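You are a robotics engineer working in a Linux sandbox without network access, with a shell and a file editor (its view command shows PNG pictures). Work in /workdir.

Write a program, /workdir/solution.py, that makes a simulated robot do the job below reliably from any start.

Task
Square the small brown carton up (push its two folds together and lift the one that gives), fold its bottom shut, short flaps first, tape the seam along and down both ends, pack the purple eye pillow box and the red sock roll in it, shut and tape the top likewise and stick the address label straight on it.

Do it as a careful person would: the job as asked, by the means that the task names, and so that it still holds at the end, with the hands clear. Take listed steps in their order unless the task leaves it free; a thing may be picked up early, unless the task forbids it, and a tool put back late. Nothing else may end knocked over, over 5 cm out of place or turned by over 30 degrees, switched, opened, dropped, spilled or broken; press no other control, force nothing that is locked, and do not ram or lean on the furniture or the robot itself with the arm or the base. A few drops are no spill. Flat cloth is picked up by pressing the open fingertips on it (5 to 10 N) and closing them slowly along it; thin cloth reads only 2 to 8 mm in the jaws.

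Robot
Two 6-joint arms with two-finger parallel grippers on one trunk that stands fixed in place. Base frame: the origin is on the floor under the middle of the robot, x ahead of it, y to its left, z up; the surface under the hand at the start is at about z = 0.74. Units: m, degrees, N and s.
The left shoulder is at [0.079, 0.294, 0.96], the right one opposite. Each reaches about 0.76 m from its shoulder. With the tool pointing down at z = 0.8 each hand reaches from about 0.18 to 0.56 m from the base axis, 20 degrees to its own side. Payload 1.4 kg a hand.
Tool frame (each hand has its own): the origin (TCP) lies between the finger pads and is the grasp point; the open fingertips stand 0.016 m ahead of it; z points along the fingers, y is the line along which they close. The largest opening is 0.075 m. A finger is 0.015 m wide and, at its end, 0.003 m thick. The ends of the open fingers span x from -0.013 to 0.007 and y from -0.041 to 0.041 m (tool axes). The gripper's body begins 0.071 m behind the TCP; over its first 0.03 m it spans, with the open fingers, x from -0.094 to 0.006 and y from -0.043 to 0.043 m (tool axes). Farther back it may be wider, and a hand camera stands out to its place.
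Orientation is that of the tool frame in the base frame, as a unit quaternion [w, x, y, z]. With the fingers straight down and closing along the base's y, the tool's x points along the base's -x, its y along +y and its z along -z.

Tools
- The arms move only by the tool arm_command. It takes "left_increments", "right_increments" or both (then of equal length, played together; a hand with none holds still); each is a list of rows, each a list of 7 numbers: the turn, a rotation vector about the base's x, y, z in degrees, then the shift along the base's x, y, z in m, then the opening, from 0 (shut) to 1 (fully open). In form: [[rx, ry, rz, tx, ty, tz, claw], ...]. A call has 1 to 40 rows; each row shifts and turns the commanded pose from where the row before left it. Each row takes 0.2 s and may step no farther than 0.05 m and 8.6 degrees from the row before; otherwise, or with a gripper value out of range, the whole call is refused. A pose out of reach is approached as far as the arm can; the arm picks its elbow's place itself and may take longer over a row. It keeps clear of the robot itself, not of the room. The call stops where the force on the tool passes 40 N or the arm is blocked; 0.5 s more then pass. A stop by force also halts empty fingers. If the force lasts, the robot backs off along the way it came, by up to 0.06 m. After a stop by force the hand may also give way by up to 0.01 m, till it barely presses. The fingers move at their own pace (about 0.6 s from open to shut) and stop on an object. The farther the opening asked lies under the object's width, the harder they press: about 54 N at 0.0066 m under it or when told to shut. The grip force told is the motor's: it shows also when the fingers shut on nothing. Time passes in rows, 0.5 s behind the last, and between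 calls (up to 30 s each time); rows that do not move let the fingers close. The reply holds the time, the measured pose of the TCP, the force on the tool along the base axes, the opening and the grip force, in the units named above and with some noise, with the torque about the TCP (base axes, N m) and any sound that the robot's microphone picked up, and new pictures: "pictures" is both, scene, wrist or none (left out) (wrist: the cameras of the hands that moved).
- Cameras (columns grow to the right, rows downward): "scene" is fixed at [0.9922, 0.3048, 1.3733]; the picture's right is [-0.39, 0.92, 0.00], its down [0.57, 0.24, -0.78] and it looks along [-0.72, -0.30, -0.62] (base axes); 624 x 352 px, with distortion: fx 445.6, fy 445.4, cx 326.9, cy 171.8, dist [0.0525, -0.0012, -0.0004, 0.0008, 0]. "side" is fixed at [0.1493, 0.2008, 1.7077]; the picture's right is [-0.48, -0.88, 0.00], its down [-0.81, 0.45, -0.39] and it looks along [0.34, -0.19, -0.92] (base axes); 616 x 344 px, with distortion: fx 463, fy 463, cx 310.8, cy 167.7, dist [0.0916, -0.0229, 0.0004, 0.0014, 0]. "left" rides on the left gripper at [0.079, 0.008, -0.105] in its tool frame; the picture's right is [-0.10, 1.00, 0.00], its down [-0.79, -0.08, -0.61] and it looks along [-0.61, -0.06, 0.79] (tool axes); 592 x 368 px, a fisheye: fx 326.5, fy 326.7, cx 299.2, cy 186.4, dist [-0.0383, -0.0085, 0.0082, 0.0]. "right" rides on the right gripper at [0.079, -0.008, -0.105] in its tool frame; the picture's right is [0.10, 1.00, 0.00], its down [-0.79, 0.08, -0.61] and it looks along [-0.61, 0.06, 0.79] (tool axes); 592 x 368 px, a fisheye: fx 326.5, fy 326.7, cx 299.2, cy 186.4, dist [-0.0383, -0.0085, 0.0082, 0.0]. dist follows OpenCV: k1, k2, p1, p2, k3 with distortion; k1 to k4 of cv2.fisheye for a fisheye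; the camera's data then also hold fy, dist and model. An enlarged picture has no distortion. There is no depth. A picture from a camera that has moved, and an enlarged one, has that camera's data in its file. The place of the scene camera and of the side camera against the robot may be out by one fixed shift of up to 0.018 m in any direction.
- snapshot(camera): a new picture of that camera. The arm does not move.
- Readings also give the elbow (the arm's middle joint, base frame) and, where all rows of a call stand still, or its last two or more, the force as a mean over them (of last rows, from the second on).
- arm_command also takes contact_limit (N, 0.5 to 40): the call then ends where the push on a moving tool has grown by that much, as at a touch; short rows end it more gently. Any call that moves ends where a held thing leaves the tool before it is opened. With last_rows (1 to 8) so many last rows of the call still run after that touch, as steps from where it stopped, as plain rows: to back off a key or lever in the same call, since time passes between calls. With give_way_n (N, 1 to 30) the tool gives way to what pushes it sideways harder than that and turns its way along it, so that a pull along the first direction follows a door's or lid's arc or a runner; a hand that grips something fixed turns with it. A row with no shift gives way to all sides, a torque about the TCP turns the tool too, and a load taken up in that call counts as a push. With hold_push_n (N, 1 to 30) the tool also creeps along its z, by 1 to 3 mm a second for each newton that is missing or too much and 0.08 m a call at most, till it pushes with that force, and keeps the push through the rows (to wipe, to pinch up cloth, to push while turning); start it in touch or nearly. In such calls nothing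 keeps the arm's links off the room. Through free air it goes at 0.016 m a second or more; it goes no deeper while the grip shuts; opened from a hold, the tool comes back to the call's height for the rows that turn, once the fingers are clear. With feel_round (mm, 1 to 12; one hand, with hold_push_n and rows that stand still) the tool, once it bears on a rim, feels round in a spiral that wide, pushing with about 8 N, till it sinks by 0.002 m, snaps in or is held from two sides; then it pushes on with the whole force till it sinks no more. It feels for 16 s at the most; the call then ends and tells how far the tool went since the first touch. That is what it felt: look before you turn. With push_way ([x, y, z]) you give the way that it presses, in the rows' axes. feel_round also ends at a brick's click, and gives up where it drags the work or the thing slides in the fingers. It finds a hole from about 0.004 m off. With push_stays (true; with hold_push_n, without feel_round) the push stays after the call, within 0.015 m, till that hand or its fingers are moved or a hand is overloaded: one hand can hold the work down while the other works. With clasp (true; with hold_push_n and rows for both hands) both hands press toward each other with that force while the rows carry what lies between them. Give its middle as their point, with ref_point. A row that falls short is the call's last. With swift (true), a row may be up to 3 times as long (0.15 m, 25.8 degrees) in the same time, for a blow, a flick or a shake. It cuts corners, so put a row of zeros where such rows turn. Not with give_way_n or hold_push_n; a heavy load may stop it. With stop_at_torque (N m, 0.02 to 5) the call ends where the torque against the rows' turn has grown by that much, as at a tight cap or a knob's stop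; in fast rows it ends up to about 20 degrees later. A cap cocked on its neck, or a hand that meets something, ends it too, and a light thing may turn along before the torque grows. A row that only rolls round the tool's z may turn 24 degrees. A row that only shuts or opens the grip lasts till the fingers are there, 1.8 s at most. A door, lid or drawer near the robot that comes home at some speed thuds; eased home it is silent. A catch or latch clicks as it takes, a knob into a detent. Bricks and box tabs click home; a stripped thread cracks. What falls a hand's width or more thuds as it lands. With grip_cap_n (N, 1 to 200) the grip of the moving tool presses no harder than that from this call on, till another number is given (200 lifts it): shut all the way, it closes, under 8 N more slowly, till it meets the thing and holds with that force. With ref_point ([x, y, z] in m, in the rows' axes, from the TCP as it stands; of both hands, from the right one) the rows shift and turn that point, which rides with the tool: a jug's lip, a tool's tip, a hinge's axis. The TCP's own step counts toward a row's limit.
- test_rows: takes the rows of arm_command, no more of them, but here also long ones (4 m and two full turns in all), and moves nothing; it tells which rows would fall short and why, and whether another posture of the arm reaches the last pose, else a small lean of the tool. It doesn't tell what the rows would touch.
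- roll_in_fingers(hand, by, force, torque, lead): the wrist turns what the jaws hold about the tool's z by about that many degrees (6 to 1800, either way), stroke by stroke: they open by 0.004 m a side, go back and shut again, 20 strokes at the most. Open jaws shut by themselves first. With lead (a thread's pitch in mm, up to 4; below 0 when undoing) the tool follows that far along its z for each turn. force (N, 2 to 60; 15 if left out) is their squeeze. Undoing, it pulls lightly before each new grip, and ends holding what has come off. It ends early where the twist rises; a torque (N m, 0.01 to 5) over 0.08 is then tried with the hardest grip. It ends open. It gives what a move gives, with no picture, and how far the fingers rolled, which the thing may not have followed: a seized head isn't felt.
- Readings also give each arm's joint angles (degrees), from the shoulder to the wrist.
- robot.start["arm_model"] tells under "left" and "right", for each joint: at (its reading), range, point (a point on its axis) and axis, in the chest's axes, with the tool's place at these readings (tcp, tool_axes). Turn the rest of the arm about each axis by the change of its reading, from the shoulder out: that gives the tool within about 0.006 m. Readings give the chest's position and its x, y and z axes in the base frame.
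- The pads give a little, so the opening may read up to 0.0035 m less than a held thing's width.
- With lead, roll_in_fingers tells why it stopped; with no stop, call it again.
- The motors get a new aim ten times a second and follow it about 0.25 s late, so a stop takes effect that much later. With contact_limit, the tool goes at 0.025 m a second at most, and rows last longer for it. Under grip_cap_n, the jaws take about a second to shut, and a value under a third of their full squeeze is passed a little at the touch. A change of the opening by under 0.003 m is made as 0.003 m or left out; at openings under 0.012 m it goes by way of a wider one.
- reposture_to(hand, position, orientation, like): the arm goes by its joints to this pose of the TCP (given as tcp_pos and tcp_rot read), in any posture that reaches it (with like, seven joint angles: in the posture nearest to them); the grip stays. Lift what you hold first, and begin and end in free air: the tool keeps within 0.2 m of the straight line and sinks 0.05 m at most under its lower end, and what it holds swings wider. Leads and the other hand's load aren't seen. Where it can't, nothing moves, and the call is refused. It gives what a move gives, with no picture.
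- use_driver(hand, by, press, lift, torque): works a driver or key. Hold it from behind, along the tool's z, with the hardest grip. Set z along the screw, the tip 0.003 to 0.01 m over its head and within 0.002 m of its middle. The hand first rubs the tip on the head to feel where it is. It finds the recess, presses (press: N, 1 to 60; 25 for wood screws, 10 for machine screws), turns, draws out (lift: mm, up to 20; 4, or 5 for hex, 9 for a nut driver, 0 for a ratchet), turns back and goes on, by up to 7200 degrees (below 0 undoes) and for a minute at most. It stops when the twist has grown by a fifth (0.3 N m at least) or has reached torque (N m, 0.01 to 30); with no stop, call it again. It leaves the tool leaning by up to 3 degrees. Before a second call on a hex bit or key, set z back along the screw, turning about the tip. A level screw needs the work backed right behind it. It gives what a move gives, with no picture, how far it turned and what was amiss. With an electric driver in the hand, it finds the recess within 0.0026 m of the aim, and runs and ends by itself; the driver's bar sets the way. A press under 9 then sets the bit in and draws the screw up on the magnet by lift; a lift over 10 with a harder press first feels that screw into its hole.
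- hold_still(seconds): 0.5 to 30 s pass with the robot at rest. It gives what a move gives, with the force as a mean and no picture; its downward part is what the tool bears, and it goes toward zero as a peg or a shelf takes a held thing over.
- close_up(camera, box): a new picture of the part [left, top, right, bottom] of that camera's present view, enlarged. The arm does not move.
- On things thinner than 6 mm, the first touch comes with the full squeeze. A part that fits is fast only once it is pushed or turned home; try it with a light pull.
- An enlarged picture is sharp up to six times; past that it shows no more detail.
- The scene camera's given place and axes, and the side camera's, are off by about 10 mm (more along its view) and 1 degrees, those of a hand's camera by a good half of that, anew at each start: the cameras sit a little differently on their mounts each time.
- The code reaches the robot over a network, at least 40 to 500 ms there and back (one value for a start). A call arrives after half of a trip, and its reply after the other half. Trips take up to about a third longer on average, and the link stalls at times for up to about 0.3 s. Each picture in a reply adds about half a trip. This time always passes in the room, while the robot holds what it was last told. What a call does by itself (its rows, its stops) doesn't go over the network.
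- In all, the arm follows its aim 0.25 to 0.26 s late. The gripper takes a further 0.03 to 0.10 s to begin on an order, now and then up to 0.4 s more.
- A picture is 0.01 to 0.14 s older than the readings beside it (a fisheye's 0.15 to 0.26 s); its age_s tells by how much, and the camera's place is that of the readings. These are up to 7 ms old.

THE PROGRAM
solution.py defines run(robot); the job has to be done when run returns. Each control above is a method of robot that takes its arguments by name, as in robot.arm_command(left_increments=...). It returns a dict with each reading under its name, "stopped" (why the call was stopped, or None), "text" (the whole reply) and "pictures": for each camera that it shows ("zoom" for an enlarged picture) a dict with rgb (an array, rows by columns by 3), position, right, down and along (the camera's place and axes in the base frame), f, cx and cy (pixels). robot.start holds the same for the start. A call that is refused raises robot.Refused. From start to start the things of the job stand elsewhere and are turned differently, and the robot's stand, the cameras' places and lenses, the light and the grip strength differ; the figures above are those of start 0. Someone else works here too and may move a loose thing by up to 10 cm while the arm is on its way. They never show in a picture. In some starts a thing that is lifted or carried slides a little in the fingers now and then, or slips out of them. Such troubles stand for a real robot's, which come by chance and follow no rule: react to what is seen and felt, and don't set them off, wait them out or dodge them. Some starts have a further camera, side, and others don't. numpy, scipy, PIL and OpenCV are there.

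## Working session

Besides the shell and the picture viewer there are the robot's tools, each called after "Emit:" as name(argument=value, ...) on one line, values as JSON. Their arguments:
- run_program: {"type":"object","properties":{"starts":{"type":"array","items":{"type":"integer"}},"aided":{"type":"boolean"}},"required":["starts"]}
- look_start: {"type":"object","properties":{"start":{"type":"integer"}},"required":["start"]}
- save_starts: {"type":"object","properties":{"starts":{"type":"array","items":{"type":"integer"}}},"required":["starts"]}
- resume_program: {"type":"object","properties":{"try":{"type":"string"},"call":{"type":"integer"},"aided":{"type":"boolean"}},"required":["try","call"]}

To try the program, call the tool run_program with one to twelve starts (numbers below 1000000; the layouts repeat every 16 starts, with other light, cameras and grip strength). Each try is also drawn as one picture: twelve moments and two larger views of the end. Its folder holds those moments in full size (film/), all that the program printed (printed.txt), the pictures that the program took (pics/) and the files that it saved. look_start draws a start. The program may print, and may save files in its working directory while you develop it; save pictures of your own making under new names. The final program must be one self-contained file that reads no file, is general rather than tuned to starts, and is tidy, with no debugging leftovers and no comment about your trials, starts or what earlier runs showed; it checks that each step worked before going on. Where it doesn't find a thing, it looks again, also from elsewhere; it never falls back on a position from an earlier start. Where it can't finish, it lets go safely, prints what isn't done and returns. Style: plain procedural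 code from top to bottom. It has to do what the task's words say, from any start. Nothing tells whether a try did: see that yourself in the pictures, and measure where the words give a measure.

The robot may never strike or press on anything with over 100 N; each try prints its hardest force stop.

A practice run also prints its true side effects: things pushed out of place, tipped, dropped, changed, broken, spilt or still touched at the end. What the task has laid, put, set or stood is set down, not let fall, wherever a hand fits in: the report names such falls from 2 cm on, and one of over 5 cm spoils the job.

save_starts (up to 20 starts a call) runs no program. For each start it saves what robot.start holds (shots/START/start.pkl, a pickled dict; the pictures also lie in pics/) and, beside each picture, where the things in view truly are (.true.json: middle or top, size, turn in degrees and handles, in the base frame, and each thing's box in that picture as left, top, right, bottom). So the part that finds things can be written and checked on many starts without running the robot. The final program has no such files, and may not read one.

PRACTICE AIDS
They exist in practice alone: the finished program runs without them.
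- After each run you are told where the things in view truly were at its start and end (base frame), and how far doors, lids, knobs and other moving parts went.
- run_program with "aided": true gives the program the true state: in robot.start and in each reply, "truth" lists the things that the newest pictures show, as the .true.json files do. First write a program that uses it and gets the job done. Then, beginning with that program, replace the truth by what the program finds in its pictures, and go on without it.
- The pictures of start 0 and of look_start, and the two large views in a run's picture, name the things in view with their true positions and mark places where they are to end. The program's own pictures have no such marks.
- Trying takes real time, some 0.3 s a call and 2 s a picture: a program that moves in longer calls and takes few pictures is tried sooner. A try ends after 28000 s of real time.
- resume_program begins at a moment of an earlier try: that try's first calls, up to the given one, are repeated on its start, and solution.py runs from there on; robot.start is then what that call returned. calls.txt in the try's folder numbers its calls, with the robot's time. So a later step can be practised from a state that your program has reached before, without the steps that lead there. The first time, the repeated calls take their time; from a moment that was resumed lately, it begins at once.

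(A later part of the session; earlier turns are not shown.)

```bash
cd /workdir && ls dev && wc -l dev/[a-i]_*.py dev/dbg.py && cat b.sh v.sh l.sh && cat dev/a_base.py dev/b_move.py
```

```text
a_base.py
b_move.py
c_cam.py
d_fit.py
dbg.py
e_cal.py
e_find.py
f_bits.py
f_carton.py
g_flaps.py
h_label.py
h_pack.py
h_tape.py
i_job.py
kin.py
off.py
t1.py
t10.py
t11.py
t12.py
t13.py
t14.py
t15.py
t16.py
t17.py
t18.py
t19.py
t2.py
t20.py
t21.py
t22.py
t23.py
t24.py
t25.py
t26.py
t27.py
t28.py
t29.py
t3.py
t30.py
t31.py
t32.py
t33.py
t34.py
t35.py
t36.py
t37.py
t38.py
t39.py
t4.py
t40.py
t41.py
t42.py
t43.py
t44.py
t45.py
t46.py
t47.py
t48.py
t49.py
t5.py
t6.py
t7.py
t8.py
t9.py
t_grid.py
t_kin.py
x01.py
x02.py
x03.py
x04.py
x05.py
x06.py
x07.py
x08.py
x09.py
x10.py
x11.py
x12.py
x13.py
x14.py
x15.py
x16.py
x17.py
x18.py
x19.py
x20.py
x21.py
x22.py
x23.py
x24.py
x25.py
x26.py
x27.py
x28.py
x29.py
x30.py
x31.py
x32.py
x33.py
x34.py
x35.py
x36.py
x37.py
x38.py
x39.py
x40.py
x41.py
x42.py
x43.py
x44.py
   100 dev/a_base.py
   282 dev/b_move.py
    49 dev/c_cam.py
   197 dev/d_fit.py
   266 dev/e_cal.py
   201 dev/e_find.py
   162 dev/f_bits.py
   296 dev/f_carton.py
   176 dev/g_flaps.py
    57 dev/h_label.py
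    87 dev/h_pack.py
   115 dev/h_tape.py
    45 dev/i_job.py
   192 dev/dbg.py
  2225 total
#!/bin/bash
# b.sh xNN : build solution.py from parts + experiment
cd /workdir/dev; cat [a-i]_*.py dbg.py $1.py > ../solution.py; python3 -m py_compile ../solution.py
#!/bin/bash
# v.sh [cols] [scale] [glob] [dir]: montage of z_*.png of the newest run, print its log
cd /workdir; d=${4:-$(ls -dt runs/* | head -1)}; echo $d $(date +%H:%M); cat $d/log.txt | cut -c1-230 | tail -${N:-70}; tail -1 $d/calls.txt
python3 mont.py /tmp/a.png ${1:-3} ${2:-1} $(ls -tr $d/z_${3:-*}.png | sort -V)
#!/bin/bash
# l.sh n [lines]: logs of the newest n runs
cd /workdir; for d in $(ls -dt runs/* | head -$1 | sort); do echo "== $d $(tail -1 $d/calls.txt)"; cut -c1-${W:-200} $d/log.txt | grep -E "${G:-.}" | tail -${2:-20}; done
import itertools
import math
import numpy as np
import cv2
from scipy.optimize import least_squares
from scipy.spatial.transform import Rotation

TABLE = 0.74
SIGN = {"left": 1.0, "right": -1.0}
LOW = np.array([-148.0, -88.0, 2.0, -88.0, 2.0, -118.0])
HIGH = np.array([173.0, 118.0, 175.0, 88.0, 178.0, 118.0])
EX, EY, EZ = np.eye(3)


def vec(*a):
    return np.array(a, float)


def unit(v):
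    v = np.asarray(v, float)
    return v / np.linalg.norm(v)


def turn(axis, degrees):
    return cv2.Rodrigues(unit(axis) * math.radians(degrees))[0]


def rot(v):
    return cv2.Rodrigues(np.asarray(v, float))[0]


def unrot(R):
    return Rotation.from_matrix(R).as_rotvec()


def pose(R, p):
    T = np.eye(4)
    T[:3, :3], T[:3, 3] = R, p
    return T


def inv(T):
    return pose(T[:3, :3].T, -T[:3, :3].T @ T[:3, 3])


def apply(T, p):
    return np.asarray(p, float) @ T[:3, :3].T + T[:3, 3]


def aim(z, x):
    """Tool axes with the fingers along z and the camera's side towards x."""
    z = unit(z)
    x = unit(np.asarray(x, float) - z * np.dot(x, z))
    return np.column_stack([x, np.cross(z, x), z])


def links(hand, q):
    """Frames of the six links and of the tool, for joint angles in degrees."""
    s = SIGN[hand]
    T = pose(turn(EZ, -s * q[0]), (0.06, 0.3 * s, 0.96))
    out = [T]
    for shift, axis, angle in (((0.02, 0, 0), EY, q[1]), ((0, 0, 0.264), EY, q[2] - 90),
                               ((0.245, 0, 0.06), EY, q[3]), ((0.074, 0, 0), EZ, s * (q[4] - 90)),
                               ((0, 0, 0), EX, -s * q[5])):
        T = T @ pose(turn(axis, angle), shift)
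        out.append(T)
    out.append(T @ pose(aim(EX, -EZ), (0.1663, 0, -0.044)))
    return out


def joints_for(hand, T):
    """Joint angles for a tool pose, and the margin (degrees) to the nearest limit."""
    s = SIGN[hand]
    w = apply(T, (-0.044, 0, -0.1663)) - (0.06, 0.3 * s, 0.96)
    yaw = math.atan2(w[1], w[0])
    R = turn(EZ, -math.degrees(yaw)) @ T[:3, :3]
    side = math.asin(np.clip(R[1, 2], -1, 1))
    pitch = math.atan2(-R[2, 2], R[0, 2])
    x = (turn(EY, math.degrees(pitch)) @ turn(EZ, math.degrees(side))).T @ R[:, 0]
    roll = math.atan2(x[1], -x[2])
    r = math.hypot(w[0], w[1]) - 0.02 - 0.074 * math.cos(pitch)
    h = w[2] + 0.074 * math.sin(pitch)
    upper, fore, d = 0.264, math.hypot(0.245, 0.06), math.hypot(r, h)
    far = max(0.0, d - (upper + fore))
    bend = math.acos(np.clip((d * d - upper ** 2 - fore ** 2) / (2 * upper * fore), -1, 1))
    q1 = math.degrees(math.atan2(r, h) - math.atan2(fore * math.sin(bend), upper + fore * math.cos(bend)))
    q2 = math.degrees(bend + math.atan2(0.06, 0.245))
    q = vec(-s * math.degrees(yaw), q1, q2, math.degrees(pitch) - q1 - q2 + 90,
            90 + s * math.degrees(side), -s * math.degrees(roll))
    margin = min(np.min(q - LOW), np.min(HIGH - q), math.degrees(bend) - 15 - 1000 * far)
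    return q, margin


def read_pose(reply, hand):
    w, x, y, z = reply[hand + "_tcp_rot"]
    return pose(Rotation.from_quat([x, y, z, w]).as_matrix(), reply[hand + "_tcp_pos"])


def read_joints(reply, hand):
    return np.array(reply[hand + "_joint angles"], float)[[0, 1, 3, 4, 5, 6]]


# ---------------------------------------------------------------- motion
# Poses are true ones in the base frame; S["errors"] turns them into what each arm reads.

S = {}
OTHER = {"left": "right", "right": "left"}
TIP = vec(0, 0, 0.013)
STIFFNESS = vec(80, 80, 80, 10, 10, 10)
STICK = vec(0.2, 0.47, 0.38, 0.45, 0.35, 0.35)
MOST_LEAD = vec(6, 6, 6, 14, 14, 10)
TRUNK = [(pose(np.eye(3), (0.02, 0, 0.845)), vec(0.14, 0.42, 0.03)), (pose(np.eye(3), (-0.02, 0, 1.1)), vec(0.04, 0.04, 0.4))]


class Trouble(Exception):
    pass


def begin(robot):
    S.clear()
    S.update(robot=robot, reply=robot.start, claw={h: 1.0 for h in SIGN}, load={h: None for h in SIGN}, held={h: None for h in SIGN},
             errors={h: np.zeros(18) for h in SIGN}, things={}, items={}, brown={}, goal={}, told={}, lead={}, drag={}, push={},
             weight={h: (TIP, np.zeros(3)) for h in SIGN})
    take_stock(SIGN)


def stand(hand, errors):
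    shoulder = pose(np.eye(3), (0.06, 0.3 * SIGN[hand], 0.96))
    return shoulder @ pose(rot(np.radians(errors[6:9])), errors[9:12] / 1000) @ inv(shoulder)


def true_links(hand, q, errors=None):
    errors = S["errors"][hand] if errors is None else errors
    return stand(hand, errors) @ np.array(links(hand, q + errors[:6]))


def joints(hand, T):
    """The joint readings at which the tool truly is at T, and their margin to the limits."""
    errors = S["errors"][hand]
    q = joints_for(hand, inv(stand(hand, errors)) @ T)
    return q[0] - errors[:6], min(q[1] + 8, np.min(q[0] - errors[:6] - LOW), np.min(HIGH - q[0] + errors[:6]))


def tool(hand):
    return true_links(hand, joints_for(hand, read_pose(S["reply"], hand))[0])[-1]


def at_tip(R, p, point=TIP):
    return pose(R, np.asarray(p, float) - R @ point)


def shifted(T, d):
    return pose(T[:3, :3], T[:3, 3] + np.asarray(d, float))


def backed(T, d):
    return shifted(T, -d * T[:3, 2])


def between(A, B, t):
    R = rot(unrot(B[:3, :3] @ A[:3, :3].T) * t) @ A[:3, :3]
    return pose(R, A[:3, 3] + t * (B[:3, 3] - A[:3, 3]))


def gap(A, B):
    return np.linalg.norm(B[:3, 3] - A[:3, 3]), math.degrees(np.linalg.norm(unrot(B[:3, :3] @ A[:3, :3].T)))


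def levers(hand, q, point):
    """For each joint, the degrees that it gives to a force at a point of the tool and to a torque."""
    frames = np.array(links(hand, q))
    axes = frames[range(6), :3, (2, 1, 1, 1, 2, 0)] * vec(-SIGN[hand], 1, 1, 1, SIGN[hand], -SIGN[hand])[:, None]
    return np.degrees(np.c_[np.cross(axes, apply(frames[6], point) - frames[:6, :3, 3]), axes] / STIFFNESS[:, None])


def strain(hand, q):
    """How far the joints' aims must run ahead for the hand to bear its load and give its push."""
    return sum((levers(hand, q, point)[:, :3] @ force for point, force in (S["weight"][hand], S["push"][hand]) if force.any()), np.zeros(6))


def mend(hands, gain=1.0):
    """Lets the joints' aims run ahead by what the soft joints trail, leaving a push as strong as it is."""
    for h in hands:
        (point, force), goal, now = S["push"][h], S["goal"][h], tool(h)
        way = force / max(np.linalg.norm(force), 1e-9)
        trail = joints(h, shifted(goal, way * ((apply(now, point) - apply(goal, point)) @ way)))[0] - joints(h, now)[0]
        S["lead"][h] = np.clip(S["lead"][h] + gain * trail, -MOST_LEAD, MOST_LEAD)


def push(hand, force=(0, 0, 0), point=TIP):
    S["push"][hand] = (point, np.array(force, float))


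def relax(hands):
    for hand in hands:
        S["lead"][hand] = np.zeros(6)
        push(hand)


def move(paths, claw=None, step=0.02, wait=0, **options):
    """Leads the hands through their lists of poses together; returns why it stopped, or None."""
    paths = {h: (list(p) if isinstance(p, list) else [p]) for h, p in paths.items()}
    for h, c in (claw or {}).items():
        S["claw"][h] = float(np.clip(c, 0, 1))
        paths.setdefault(h, [S["goal"][h]])
    track = {h: [S["goal"][h]] for h in paths}
    for k in range(max(len(p) for p in paths.values())):
        legs = {h: (track[h][-1], p[min(k, len(p) - 1)]) for h, p in paths.items()}
        gaps = [gap(*leg) for leg in legs.values()]
        n = max(1, math.ceil(max(max(d / step, a / min(7.5, 300 * step)) for d, a in gaps) - 1e-6))
        for h, leg in legs.items():
            track[h] += [between(*leg, (i + 1) / n) for i in range(n)]
    told = {}
    for h, poses in track.items():
        if joints(h, poses[-1])[1] < min(-2, joints(h, poses[0])[1] - 1):
            raise Trouble(f"the {h} arm does not reach")
        angles = np.array([q + strain(h, q) for q in (joints(h, T)[0] for T in poses)]) + S["lead"][h]
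        fading = np.clip(1 - np.arange(len(poses)) / min(len(poses) - 1, 4), 0, 1)
        angles += fading[:, None] * (joints_for(h, S["told"][h])[0] - STICK * S["drag"][h] - angles[0])
        told[h] = [S["told"][h]]
        for last, q in zip(angles, angles[1:]):
            S["drag"][h] = np.clip(S["drag"][h] + (q - last) / 0.2, -1, 1)
            told[h].append(links(h, np.clip(q + STICK * S["drag"][h], LOW + 1, HIGH - 1))[-1])
    rows = {h: [] for h in told}
    for k in range(len(told[h]) - 1):
        n = math.ceil(max(max(d / 0.048, a / 8.4, 0.5) for d, a in (gap(*poses[k:k + 2]) for poses in told.values())))
        for h, poses in told.items():
            A, B = poses[k:k + 2]
            rows[h] += [(np.r_[np.degrees(unrot(B[:3, :3] @ A[:3, :3].T)), B[:3, 3] - A[:3, 3]] / n).round(7).tolist() + [S["claw"][h]]] * n
    rows = {h: r + [[0.0] * 6 + [S["claw"][h]]] * wait for h, r in rows.items()}
    for k in range(0, len(rows[h]), 40):
        S["reply"] = S["robot"].arm_command(**{h + "_increments": r[k:k + 40] for h, r in rows.items()}, **options)
        if S["reply"]["stopped"]:
            take_stock(paths)
            if "contact_limit" not in options:
                raise Trouble("a move was stopped: " + S["reply"]["stopped"][:120])
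            return S["reply"]["stopped"]
    S["goal"].update({h: poses[-1] for h, poses in track.items()})
    S["told"].update({h: poses[-1] for h, poses in told.items()})
    return None


def take_stock(hands):
    relax(hands)
    S["goal"].update({h: tool(h) for h in hands})
    S["drag"].update({h: np.zeros(6) for h in hands})
    S["told"].update({h: read_pose(S["reply"], h) for h in hands})


def settle(targets, tries=3, tolerance=0.002):
    """In free air, takes out what the soft joints leave between the aim and the tool."""
    for _ in range(tries):
        off = {h: T for h, T in targets.items() if max(gap(tool(h), T)[0] / tolerance, gap(tool(h), T)[1] / 1.5) > 1}
        if not off:
            break
        mend(off)
        move(off)


def hand_balls(width):
    """Balls (x, y, z, radius) that cover a hand, in its tool frame."""
    balls = [(-0.044, 0, -0.12, 0.036), (-0.044, 0, -0.165, 0.042), (0.088, 0, -0.12, 0.018),
             (0.055, 0, -0.124, 0.012), (0.025, 0, -0.127, 0.012), (0, 0, -0.128, 0.012)]
    for s in (-1, 1):
        y = s * width / 2
        balls += [(-0.001, y + s * 0.002, 0.009, 0.006), (-0.005, y + s * 0.003, -0.006, 0.01),
                  (-0.011, y + s * 0.005, -0.025, 0.015), (-0.008, y + s * 0.01, -0.05, 0.016),
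                  (-0.036, y + s * 0.01, -0.05, 0.016)]
        balls += [(x, s * max(width / 2 + 0.012, 0.029), -0.08, 0.022) for x in (-0.008, -0.044, -0.08)]
    return np.array(balls)


def arm_balls(hand, q):
    frames = true_links(hand, q)
    balls = hand_balls(0.075 * S["claw"][hand])
    if S["load"][hand] is not None:
        balls = np.vstack([balls, S["load"][hand]])
    parts = [(frames[6], balls),
             (frames[3], np.array([(0, 0, 0, 0.042), (0.03, 0, 0.04, 0.035), (0.074, 0, 0.045, 0.038)])),
             (frames[2], np.array([(0, 0, 0, 0.05)] + [(x, 0, 0.06, 0.04) for x in (0.02, 0.08, 0.14, 0.2)])),
             (frames[1], np.array([(0, 0, z, 0.045) for z in (0.07, 0.135, 0.2)]))]
    return np.vstack([np.column_stack([apply(T, b[:, :3]), b[:, 3]]) for T, b in parts])


def room(balls, slabs):
    """The least distance between balls and slabs."""
    T, half = np.array([s[0] for s in slabs]), np.array([s[1] for s in slabs])
    d = np.abs(np.einsum("sbi,sij->sbj", balls[None, :, :3] - T[:, None, :3, 3], T[:, :3, :3])) - half[:, None]
    return (np.linalg.norm(np.maximum(d, 0), axis=2) + np.minimum(d.max(2), 0) - balls[:, 3]).min()


def clearance(hand, q, skip=(), other=None):
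    """How far an arm keeps from the table, the things on it, the robot's plate and the other arm."""
    balls = arm_balls(hand, q)
    slabs = list(TRUNK)
    slabs += [s for name, thing in S["things"].items() if name not in skip for s in thing]
    least = room(balls[:-3], slabs)
    if "table" not in skip:
        least = min(least, (balls[:, 2] - balls[:, 3]).min() - TABLE)
    if "arm" not in skip:
        other = arm_balls(OTHER[hand], joints(OTHER[hand], S["goal"][OTHER[hand]])[0]) if other is None else other
        apart = np.linalg.norm(balls[:, None, :3] - other[None, :, :3], axis=2) - balls[:, None, 3] - other[None, :, 3]
        least = min(least, apart.min() - 0.01)
    return least


def route(hand, T, skip=(), spare=0.025):
    """Poses that lead the hand by its joints to T, clear of everything; None where there is no way."""
    a, b = joints(hand, S["goal"][hand])[0], joints(hand, T)[0]
    a, b = np.clip(a, LOW + 1.5, HIGH - 1.5), np.clip(b, LOW + 1.5, HIGH - 1.5)
    other = arm_balls(OTHER[hand], joints(OTHER[hand], S["goal"][OTHER[hand]])[0])
    weight = vec(1, 1, 0.9, 0.5, 0.4, 0.25)
    ends = [(q, clearance(hand, q, skip, other) - 0.002) for q in (a, b)]

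    def free(q):
        need = min([spare] + [c + 0.0012 * np.linalg.norm((q - e) * weight) for e, c in ends])
        return clearance(hand, q, skip, other) >= need

    def line(p, q):
        n = max(1, math.ceil(np.linalg.norm((q - p) * weight) / 2.5))
        return [p + (q - p) * (k + 1) / n for k in range(n)]

    def open_line(p, q):
        points = line(p, q)
        return all(free(x) for k in (4, 2, 1, 3, 0) for x in points[k::5])

    way = [a, b]
    if not open_line(a, b):
        chance = np.random.default_rng(0)
        trees = [[(a, None)], [(b, None)]]
        for k in range(1500):
            side = k % 2
            centre = (a, b, (a + b) / 2 - (0, 25, 10, 0, 0, 0))[chance.integers(3)]
            q = np.clip(centre + chance.normal(size=6) * chance.uniform(3, 30) / weight ** 0.7, LOW + 5, HIGH - 5)
            q[2] = max(q[2], 35)
            near = [min(t, key=lambda node: np.linalg.norm((node[0] - q) * weight)) for t in trees]
            if not free(q) or not open_line(near[side][0], q):
                continue
            trees[side].append((q, near[side]))
            if open_line(q, near[1 - side][0]):
                way = [q]
                while near[0]:
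                    way, near[0] = [near[0][0]] + way, near[0][1]
                while near[1]:
                    way, near[1] = way + [near[1][0]], near[1][1]
                break
        else:
            return None
        for _ in range(25):
            i, j = sorted(chance.uniform(0, len(way) - 1, 2))
            p, q = (way[int(t)] + (way[int(t) + 1] - way[int(t)]) * (t % 1) for t in (i, j))
            if int(i) != int(j) and open_line(p, q):
                way = way[:int(i) + 1] + [p, q] + way[int(j) + 1:]
    points = [x for p, q in zip(way, way[1:]) for x in line(p, q)]
    poses, last = [], S["goal"][hand]
    for P, following in zip(*(lambda c: (c, c[1:]))([true_links(hand, q)[-1] for q in points])):
        d, angle = gap(last, following)
        if d > 0.04 or angle > 7.4:
            poses.append(P)
            last = P
    return poses + [T]


def travel(hand, T, claw=None, skip=(), step=0.04, exact=False):
    if claw is not None:
        S["claw"][hand], claw = max(claw, S["claw"][hand]), {hand: claw}
    poses = route(hand, T, skip) or route(hand, T, skip, 0.008)
    if poses is None:
        raise Trouble(f"the {hand} arm finds no clear way")
    relax([hand])
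    move({hand: poses}, claw, step)
    settle({hand: T}, *((3, 0.002) if exact else (1, 0.012)))


def reach(hand, T, claw=None, skip=()):
    """Travels to T; where things are near, by way of a pose over it from which the hand comes down slowly."""
    over = shifted(T, 0.05 * EZ)
    if clearance(hand, joints(hand, T)[0], ("carton", "arm")) < 0.05 and joints(hand, over)[1] > 4:
        travel(hand, over, claw, skip)
        move({hand: T}, step=0.012)
    else:
        travel(hand, T, claw, skip)
```

```bash
cd /workdir && cat dev/c_cam.py dev/e_find.py dev/f_bits.py
```

```text
# ---------------------------------------------------------------- cameras

def camera_pose(pic):
    u, _, v = np.linalg.svd(np.column_stack([pic["right"], pic["down"], pic["along"]]))
    return pose(u @ v, pic["position"])


def project(pic, T, points):
    """Pixels of base-frame points in a picture whose camera stands at T."""
    p = (np.asarray(points, float) - T[:3, 3]) @ T[:3, :3]
    k = pic.get("dist")
    if pic.get("model") == "fisheye":
        r = np.hypot(p[..., 0], p[..., 1]) + 1e-12
        a = np.arctan2(r, p[..., 2])
        s = a * (1 + k[0] * a ** 2 + k[1] * a ** 4 + k[2] * a ** 6 + k[3] * a ** 8) / r
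        x, y = p[..., 0] * s, p[..., 1] * s
    else:
        z = np.maximum(p[..., 2], 1e-3)
        x, y = p[..., 0] / z, p[..., 1] / z
        if k is not None:
            r = np.minimum(x * x + y * y, 2.0)
            s = 1 + k[0] * r + k[1] * r * r + k[4] * r ** 3
            x, y = (x * s + 2 * k[2] * x * y + k[3] * (r + 2 * x * x), y * s + k[2] * (r + 2 * y * y) + 2 * k[3] * x * y)
    return np.stack([pic["f"] * x + pic["cx"], pic.get("fy", pic["f"]) * y + pic["cy"]], -1)


def rays(pic, T, pixels):
    """Unit directions in the base frame that the pixels look along."""
    pixels = np.asarray(pixels, float)
    x = (pixels[..., 0] - pic["cx"]) / pic["f"]
    y = (pixels[..., 1] - pic["cy"]) / pic.get("fy", pic["f"])
    k = pic.get("dist")
    r = np.hypot(x, y) + 1e-12
    a = r.copy()
    if pic.get("model") == "fisheye":
        for _ in range(8):
            a = r / (1 + k[0] * a ** 2 + k[1] * a ** 4 + k[2] * a ** 6 + k[3] * a ** 8)
    else:
        for _ in range(0 if k is None else 8):
            a = r / (1 + k[0] * a ** 2 + k[1] * a ** 4 + k[4] * a ** 6)
        a = np.arctan(a)
    return np.stack([x / r * np.sin(a), y / r * np.sin(a), np.cos(a)], -1) @ T[:3, :3].T


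def on_level(pic, T, pixels, z):
    d = rays(pic, T, pixels)
    return T[:3, 3] + d * ((z - T[2, 3]) / np.minimum(d[..., 2:], -1e-3))


# ---------------------------------------------------------------- finding the loose things
# Each thing's frame has x along its length and z up. The gun's x runs from the handle to the roller,
# the label's from its free end to its far end.

def brick(*half):
    return block(*[(-h, h) for h in half])


def disc(x, y, radius, zs):
    return [(x + radius * math.cos(a), y + radius * math.sin(a), z) for a in np.arange(16) * math.pi / 8 for z in zs]


SHAPES = dict(box=[("purple", brick(0.0625, 0.026, 0.018)), ("light", block((-0.038, 0.038), (-0.017, 0.017), (0.018,)))],
              sock=[("wool", brick(0.058, 0.013, 0.008) + brick(0.047, 0.026, 0.009) + brick(0.047, 0.015, 0.02)),
                    ("light", block((-0.02, 0.02), (-0.022, 0.022), (0.018,)))],
              gun=[("red", block((-0.153, -0.029), (-0.029, -0.004), (-0.014, 0.014))),
                   ("orange", disc(0.0355, 0.009, 0.0545, (-0.023, 0.025))), ("red", disc(0.0355, 0.009, 0.037, (0.027,)))],
              label=[("dark", block((-0.033, 0.085), (-0.06, 0.06), (-0.075, -0.001))), ("light", block((-0.057, 0.057), (-0.038, 0.038), (0,)))])
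BULK = dict(box=[((0, 0, 0), (0.0625, 0.026, 0.018))], sock=[((0, 0, 0), (0.058, 0.026, 0.02))],
            gun=[((0.0355, 0.009, 0), (0.05, 0.05, 0.029)), ((-0.09, -0.0165, 0), (0.063, 0.014, 0.016)), ((0.12, -0.04, 0), (0.033, 0.022, 0.027))],
            label=[((0.026, 0, -0.038), (0.059, 0.06, 0.037)), ((0, 0, 0), (0.057, 0.038, 0.001))])
HANDS = dict(gun="right", sock="right", box="left", label="left")
LEVELS = dict(box=0.018, sock=0.02, gun=0.029, label=0.075)


def colours(view):
    """For each colour of the things, how much each pixel speaks for it or against it; 0 where the arms hide it."""
    if "colours" not in view:
        red, blue = (view["tint"] - S["brown"][view["hand"]]).transpose(2, 0, 1)
        bright = cv2.GaussianBlur(view["pic"]["rgb"], (0, 0), 0.7).max(2).astype(np.float32)
        grey = np.minimum(0.2 - np.abs(red + 0.22), 0.25 - np.abs(blue - 0.35)) / 0.05
        dark = np.minimum((0.53 - bright / np.percentile(bright[view["hidden"] == 0], 75)) / 0.08, grey)
        found = dict(purple=np.minimum((blue - 0.55) / 0.12, (0.22 - np.abs(red)) / 0.06), red=(red - 0.38) / 0.15,
                     orange=np.minimum((-0.22 - blue) / 0.12, (0.55 - red) / 0.1), dark=dark)
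        found["light"] = -0.5 * np.clip(np.max(list(found.values()), 0), 0, 1)
        found["card"] = 4 * view["like"] - 1.2
        view["colours"] = {name: np.clip(c, -0.6, 1) * (1 - view["hidden"]) for name, c in found.items()}
    return view["colours"]


def paint(outlines, size):
    """For each pixel, one more than the number of the last outline that covers it."""
    canvas = np.zeros(size[::-1], np.uint8)
    for k, outline in outlines:
        cv2.fillConvexPoly(canvas, cv2.convexHull((outline * 16).astype(np.int32)), k + 1, shift=4)
    return canvas


def likeness(views, parts, T=np.eye(4)):
    """How much the pixels speak for convex parts at T, how many of their coloured ones show, and how many they have."""
    total = np.zeros(3)
    for view in views:
        outlines = [np.clip(project(view["pic"], view["C"], apply(T, points)), -200, 800) for _, points in parts]
        low = np.vstack(outlines).min(0).astype(int) - 1
        names = list(dict.fromkeys(colour for colour, _ in parts))
        canvas = paint([(names.index(colour), o - low) for (colour, _), o in zip(parts, outlines)], np.vstack(outlines).max(0).astype(int) + 2 - low)
        (u, v), (rows, columns) = np.maximum(low, 0), view["hidden"].shape
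        within = canvas[v - low[1]:max(0, rows - low[1]), u - low[0]:max(0, columns - low[0])]
        window = np.s_[v:v + within.shape[0], u:u + within.shape[1]]
        for k, colour in enumerate(names, 1):
            total[0] += colours(view)[colour][window][within == k].sum()
            if colour != "light":
                total[1:] += (1 - view["hidden"][window][within == k]).sum(), np.count_nonzero(canvas == k)
    return total


def shows(views, parts, T, least=0.35):
    speaks, shown, covered = likeness(views, parts, T)
    S["why"] = "%.2f/%.2f" % (speaks / max(shown, 1), shown / max(covered, 1))  # dev
    return speaks > least * shown and shown > 0.3 * covered


def climb(worth, x, steps, halvings):
    """Moves the numbers x to where they are worth the most, in ever smaller steps."""
    x, best = np.array(x, float), worth(x)
    for k in range(halvings):
        moves = [s * d / 2 ** k for d in np.diag(steps) for s in (1, -1)]
        for _ in range(12):
            last = best
            for d in moves:
                value = worth(x + d)
                if value > best:
                    x, best = x + d, value
            if best == last:
                break
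    return best, x


def spot(views, name, near=None):
    """The pose of a thing that lies on the table, within 0.14 m of near if that is given; None where it does not show."""
    z = TABLE + LEVELS[name]
    x, y = np.meshgrid(np.arange(0.1, 0.9, 0.004), np.arange(-0.8, 0.8, 0.004), indexing="ij")
    possible = (x > S["mat"][0] - 0.2) & (x < 0.78) & (np.abs(y - S["mat"][1]) < 0.6)
    if near is not None:
        possible &= np.hypot(x - near[0, 3], y - near[1, 3]) < 0.14
    for view in views:
        gun = [apply(S["items"]["gun"], points) for _, points in SHAPES["gun"] if "gun" in S["items"]]
        colours(view)["wool"] = colours(view)["red"] * ~grow(hull_mask(view["pic"], view["C"], gun), 6)
    maps = []
    for colour, points in SHAPES[name]:
        laid = [level_map(view, colours(view)[colour], z + 0.7 * np.max(points, 0)[2]) for view in views]
        maps.append((sum(c * shown for c, shown in laid) / np.maximum(sum(shown for _, shown in laid), 1)).astype(np.float32))
    starts = []
    for yaw in range(-90, 90 if name in ("box", "sock") else 270, 12):
        canvas = paint(enumerate((np.array(points) @ turn(EZ, yaw).T)[:, 1::-1] / 0.004 + 40 for _, points in SHAPES[name]), (81, 81))
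        total = possible * sum(cv2.filter2D(m, -1, (canvas == k).astype(np.float32)) for k, m in enumerate(maps, 1))
        starts.append((x.flat[total.argmax()], y.flat[total.argmax()], yaw))

    def placed(p):
        return pose(turn(EZ, p[2]), (p[0], p[1], z))

    def worth(p):
        return likeness(views, SHAPES[name], placed(p))[0]

    rough = max((climb(worth, p, (0.008, 0.008, 6), 1) for p in sorted(starts, key=worth)[-5:]), key=lambda found: found[0])
    T = placed(climb(worth, rough[1], (0.004, 0.004, 3), 4)[1])
    return T if shows(views, SHAPES[name], T) else None


def bulk(name, T):
    return [(T @ pose(np.eye(3), centre), vec(*half)) for centre, half in BULK[name]]


def note_item(name, T):
    S["items"][name], S["things"][name] = T, bulk(name, T)


def search(names):
    """Looks over the table, from more and more places, till these things are found."""
    for hand in SIGN:
        wanted, views = [name for name in names if HANDS[name] == hand], []
        for k, (x, y, turned) in enumerate(((-0.09, 0.3, 0), (0.04, 0.4, 20), (-0.1, 0.45, -20), (0.05, 0.22, 0), (-0.08, 0.08, 0), (0.12, 0.4, -25))):
            if not wanted:
                break
            try:
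                views.append(watch(hand, vec(S["mat"][0] + x, S["mat"][1] + SIGN[hand] * y, TABLE), 0.4, 60, SIGN[hand] * turned))
            except Trouble:
                continue
            for name in list(wanted) if k else []:
                T = spot(views, name)
                if T is not None:
                    note_item(name, T)
                    wanted.remove(name)
        if wanted:
            raise Trouble(f"the {wanted[0]} is not to be seen")


def locate(name):
    """Takes a close look at a thing, following it where it no longer lies as it was last seen."""
    for k, turned in enumerate((0, 30, -30, 0, 30, -30)):
        near = S["items"][name]
        target = apply(near, dict(gun=(-0.02, 0, 0)).get(name, (0, 0, 0)))
        T = spot([watch(HANDS[name], target, 0.27 + 0.05 * (name == "gun") + 0.04 * (k % 3), 62, turned)], name, near)
        if T is not None:
            note_item(name, T)
            tell_item(name)  # dev
            if np.linalg.norm((T - near)[:3, 3]) < 0.025:
                return T
        elif k in (1, 3):
            search([name])
    raise Trouble(f"the {name} is not to be seen well")


def survey():
    """Notes the leaflet that stands behind the mat, what may lie behind that, and the things of the job."""
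    x, y = S["mat"]
    S["things"]["leaflet"] = [(pose(turn(EY, 20), (x + 0.235, y + 0.05, 0.873)), vec(0.012, 0.28, 0.145))]
    search(list(HANDS))
    behind = max(x + 0.27, max(box_corners(slab)[:, 0].max() for name in HANDS for slab in S["things"][name]) + 0.02)
    S["things"]["clutter"] = [(pose(np.eye(3), (behind + 0.15, y, TABLE)), vec(0.15, 0.7, 0.15))]


def see_carton(*guesses, loose=False):
    """Looks at the carton with both hands and notes how it lies; returns the pictures and which guess was right.

    A guess is a pose of the carton, which may be off by a shift and a turn on the table; a loose carton may be skewed.
    """
    guesses, flaps = guesses or [S["carton"]["T"]], S["carton"]["flaps"]

    def placed(T, x):
        centre = T[:3, 3] * (1, 1, 0)
        return pose(turn(EZ, x[2]), centre + (x[0], x[1], 0)) @ shifted(T, -centre), x[3] if loose else S["carton"]["skew"]

    def panels(T, skew):
        return [("card", np.vstack([box_corners(slab), apply(slab[0], np.array(brick(0, 0, 1)) * slab[1])])) for slab in carton_slabs(T, skew, flaps)]

    for turned in (0, 25, -25):
        target = middle() + 0.01 * EZ
        views = [watch(hand, target, 0.38, 55, SIGN[hand] * turned) for hand in SIGN]
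        found = [climb(lambda x: likeness(views, panels(*placed(T, x)))[0], (0, 0, 0, S["carton"]["skew"]), (0.02, 0.02, 6, 12), 3) for T in guesses]
        k = int(np.argmax([worth for worth, _ in found]))
        x, share = fit_edges(views, lambda x: (carton_slabs(*placed(guesses[k], x), flaps), [v["C"] for v in views]), found[k][1], (0.01, 0.01, 4, 6), (10, 6, 4, 3))
        good = shows(views, panels(*placed(guesses[k], x)), np.eye(4), 0.5)
        if good:
            note_carton(*placed(guesses[k], x))
        tell_carton(views, share, found[k][1], x)  # dev
        if good and share > 0.35 and np.linalg.norm((middle() - target)[:2]) < 0.06:
            return views, k
    raise Trouble("the carton does not lie as it should")


# ---------------------------------------------------------------- taking things and putting them down

ROLLER = vec(0.141, -0.0495, 0)
BAR = np.array([(x, 0, 0, 0.03) for x in (-0.042, -0.014, 0.014, 0.042)])
BALLS = dict(box=BAR, sock=BAR, gun=np.array(
    [(0.0355 + 0.03 * math.cos(a), 0.009 + 0.03 * math.sin(a), 0, 0.033) for a in np.arange(6) * math.pi / 3]
    + [(0.1, -0.025, 0, 0.03), (0.141, -0.0495, 0.012, 0.016), (0.141, -0.0495, -0.012, 0.016)]
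    + [(x, -0.0165, 0, 0.02) for x in np.arange(-0.14, -0.02, 0.025)]))
JAWS = dict(box=(1.0, 0.051, 12), sock=(1.0, 0.047, 12), gun=(0.8, 0.022, 200))


def ease(hand, poses, skip=("carton", "table", "arm")):
    """How comfortably an arm follows these poses: below 0 it cannot, 1 is ample."""
    found = [joints(hand, T) for T in poses]
    margin = min(m for _, m in found)
    jump = max([np.abs(a[0] - b[0]).max() for a, b in zip(found, found[1:])], default=0)
    if margin < 4 or jump > 70:
        return min(margin - 4, 70 - jump) / 20 - 1
    return min((margin - 4) / 20, (min(clearance(hand, q, skip) for q, _ in found) - 0.005) / 0.02, 1) + margin / 1000


def balls_at(name, T):
    return np.c_[apply(T, BALLS[name][:, :3]), BALLS[name][:, 3]]


def gun_grip(side, lean, along=-0.045):
    """The tool's pose in the gun's frame, with the camera towards the roller (side 1) or away from it."""
    return pose(aim(turn(EY, -lean) @ -EZ, side * EX), (along, -0.0165, -0.007))


def bar_grip(end, tilt, offset=0.0):
    """The tool's pose in the frame of the box or the sock roll."""
    return pose(turn(EZ, 90 - 90 * end), (0, 0, 0)) @ at_tip(turn(EY, tilt) @ aim(-EZ, EX), (offset, 0, -0.002), vec(0, 0, 0.016))


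def best_grip(name, places, grips=None):
    """The grip that suits a thing best at all these places, with its rating."""
    hand = HANDS[name]
    if grips is None and name == "gun":
        grips = [gun_grip(-1, lean, -0.055) for lean in (20, 5, 35)]
    elif grips is None:
        grips = [bar_grip(end, tilt) for tilt in (0, 15, -15, 30, -30) for end in (1, -1)]
    claw, S["claw"][hand] = S["claw"][hand], JAWS[name][0]
    rated = [(min(ease(hand, [G @ K, backed(G @ K, 0.07)], ("table", "arm", name)) for G in places) - n / 100, K) for n, K in enumerate(grips)]
    S["claw"][hand] = claw
    return max(rated, key=lambda r: r[0])


def hold(name, K):
    """Notes that a hand holds a thing with this grip."""
    hand = HANDS[name]
    S["things"].pop(name, None)
    S["held"][hand], S["load"][hand] = (name, K), balls_at(name, inv(K))
    S["weight"][hand] = apply(inv(K), (0.025, 0, -0.005)), 4.5 * EZ * (name == "gun")


def unload(hand):
    S["held"][hand], S["load"][hand], S["weight"][hand] = None, None, (TIP, np.zeros(3))


def holds(name):
    return abs(S["reply"][HANDS[name] + "_grip_width"] - JAWS[name][1]) < 0.009


def unmoved(name, view):
    """Whether a picture from close by shows the thing where it was noted."""
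    def worth(x):
        return likeness([view], SHAPES[name], S["items"][name] @ pose(turn(EZ, x[2]), (x[0], x[1], 0)))[0]
    best, x = climb(worth, np.zeros(3), (0.012, 0.012, 8), 3)
    speaks, shown, _ = likeness([view], SHAPES[name], S["items"][name])
    print("  hover", name, (x * (1000, 1000, 1)).round(), round(speaks / max(shown, 1), 2), round(best / max(shown, 1), 2)); dump_views("h" + name, [view])  # dev
    return speaks > 0.3 * shown and (best < 1.3 * speaks or np.hypot(*x[:2]) < 0.012)


def take(name, choose):
    """Picks a thing up from the table with the grip that choose() gives for it."""
    hand, (claw, _, force) = HANDS[name], JAWS[name]
    for _ in range(4):
        G = locate(name)
        rating, K = choose()
        if rating < -0.3:
            raise Trouble(f"the {name} cannot be gripped where it lies")
        travel(hand, backed(G @ K, 0.07), claw, exact=True)
        if not unmoved(name, look(hand)):
            continue
        move({hand: G @ K}, step=0.012)
        settle({hand: G @ K})
        move({}, {hand: 0.0}, wait=6, grip_cap_n=force)
        say(f"took {name} {rating:.2f}", hand)  # dev
        if holds(name):
            hold(name, K)
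            move({hand: shifted(G @ K, 0.06 * EZ)}, step=0.012)
            return
        move({}, {hand: claw}, wait=3, grip_cap_n=200)
        move({hand: backed(G @ K, 0.07)})
    raise Trouble(f"the {name} does not stay in the hand")


def in_hand(name):
    """Looks how the held thing lies in the fingers; returns the grip."""
    hand = HANDS[name]
    view, K = look(hand), S["held"][hand][1]

    def grip(x):
        return K @ pose(turn(EY, x[2]), (x[0], 0, x[1]))

    _, x = climb(lambda x: likeness([view], SHAPES[name], view["T"] @ inv(grip(x)))[0], np.zeros(3), (0.004, 0.004, 3), 3)
    print("  in hand", name, (x * (1000, 1000, 1)).round(1), shows([view], SHAPES[name], view["T"] @ inv(grip(x))), S["why"]); dump_views("i" + name, [view])  # dev
    if not holds(name):
        raise Trouble(f"the {name} is no longer in the hand")
    return grip(x)


def put(name, G):
    """Sets the held thing down on the table at G."""
    hand = HANDS[name]
    T = G @ S["held"][hand][1]
    travel(hand, shifted(T, 0.05 * EZ), exact=True)
    in_hand(name)  # dev
    move({hand: shifted(T, 0.003 * EZ)}, step=0.01)
    unload(hand)
    move({hand: T}, wait=1)
    move({}, {hand: JAWS[name][0]}, wait=3, grip_cap_n=200)
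    note_item(name, G)
    move({hand: backed(T, 0.07)})


def spot_rating(name, G, needed):
    """How well a thing lies at G: on the table, clear of the room that is needed, and easy to take again."""
    balls = balls_at(name, G)
    bearing = balls[:9]
    free = min(room(balls, needed + [s for other, thing in S["things"].items() if other not in (name, "carton") for s in thing]),
               bearing[:, 0].min() - (S["mat"][0] - 0.185), 0.61 - np.abs(bearing[:, 1] - S["mat"][1]).max())
    if free < 0:
        return free - 1
    grips = [gun_grip(1, 15)] if name == "gun" else [bar_grip(end, tilt) for tilt in (15, -15) for end in (1, -1)]
    return min(free / 0.03, best_grip(name, [G], grips)[0], 1)


def free_spot(name, needed):
    """The best place for a thing that is in the way, or for the gun to lie turned for the grip that tapes."""
    A, best = S["items"][name], (0, None)
    yaws = (50, 65, 80, 95, 110) if name == "gun" else heading(turn(EZ, 90) @ A[:3, :3]) + vec(0, 30, -30, 60, -60, 90)
    for x, y, yaw in itertools.product(np.arange(0.26, 0.64, 0.025), np.arange(0.22, 0.6, 0.025) * SIGN[HANDS[name]], yaws):
        G = pose(turn(EZ, yaw), (x, y, A[2, 3]))
        if name != "gun" and G[:3, 0] @ A[:3, 0] < 0:
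            G = turn_about(G, 180)
        cost = 0.6 * gap(A, G)[0] + gap(A, G)[1] / 900
        rating = min(spot_rating(name, G, needed), 0.8) if 0.8 - cost > best[0] else 0
        if rating - cost > best[0]:
            best = max(best, (min(rating, best_grip(name, [A, G])[0] + 0.2) - cost, G), key=lambda b: b[0])
    print("  spot", name, round(best[0], 2), best[1] is not None and (best[1][:2, 3].round(3), round(yaw_of(best[1]))))  # dev
    if best[1] is None:
        raise Trouble(f"there is no free place for the {name}")
    return best[1]


def carry(name, G):
    take(name, lambda: best_grip(name, [S["items"][name], G]))
    put(name, G)
```

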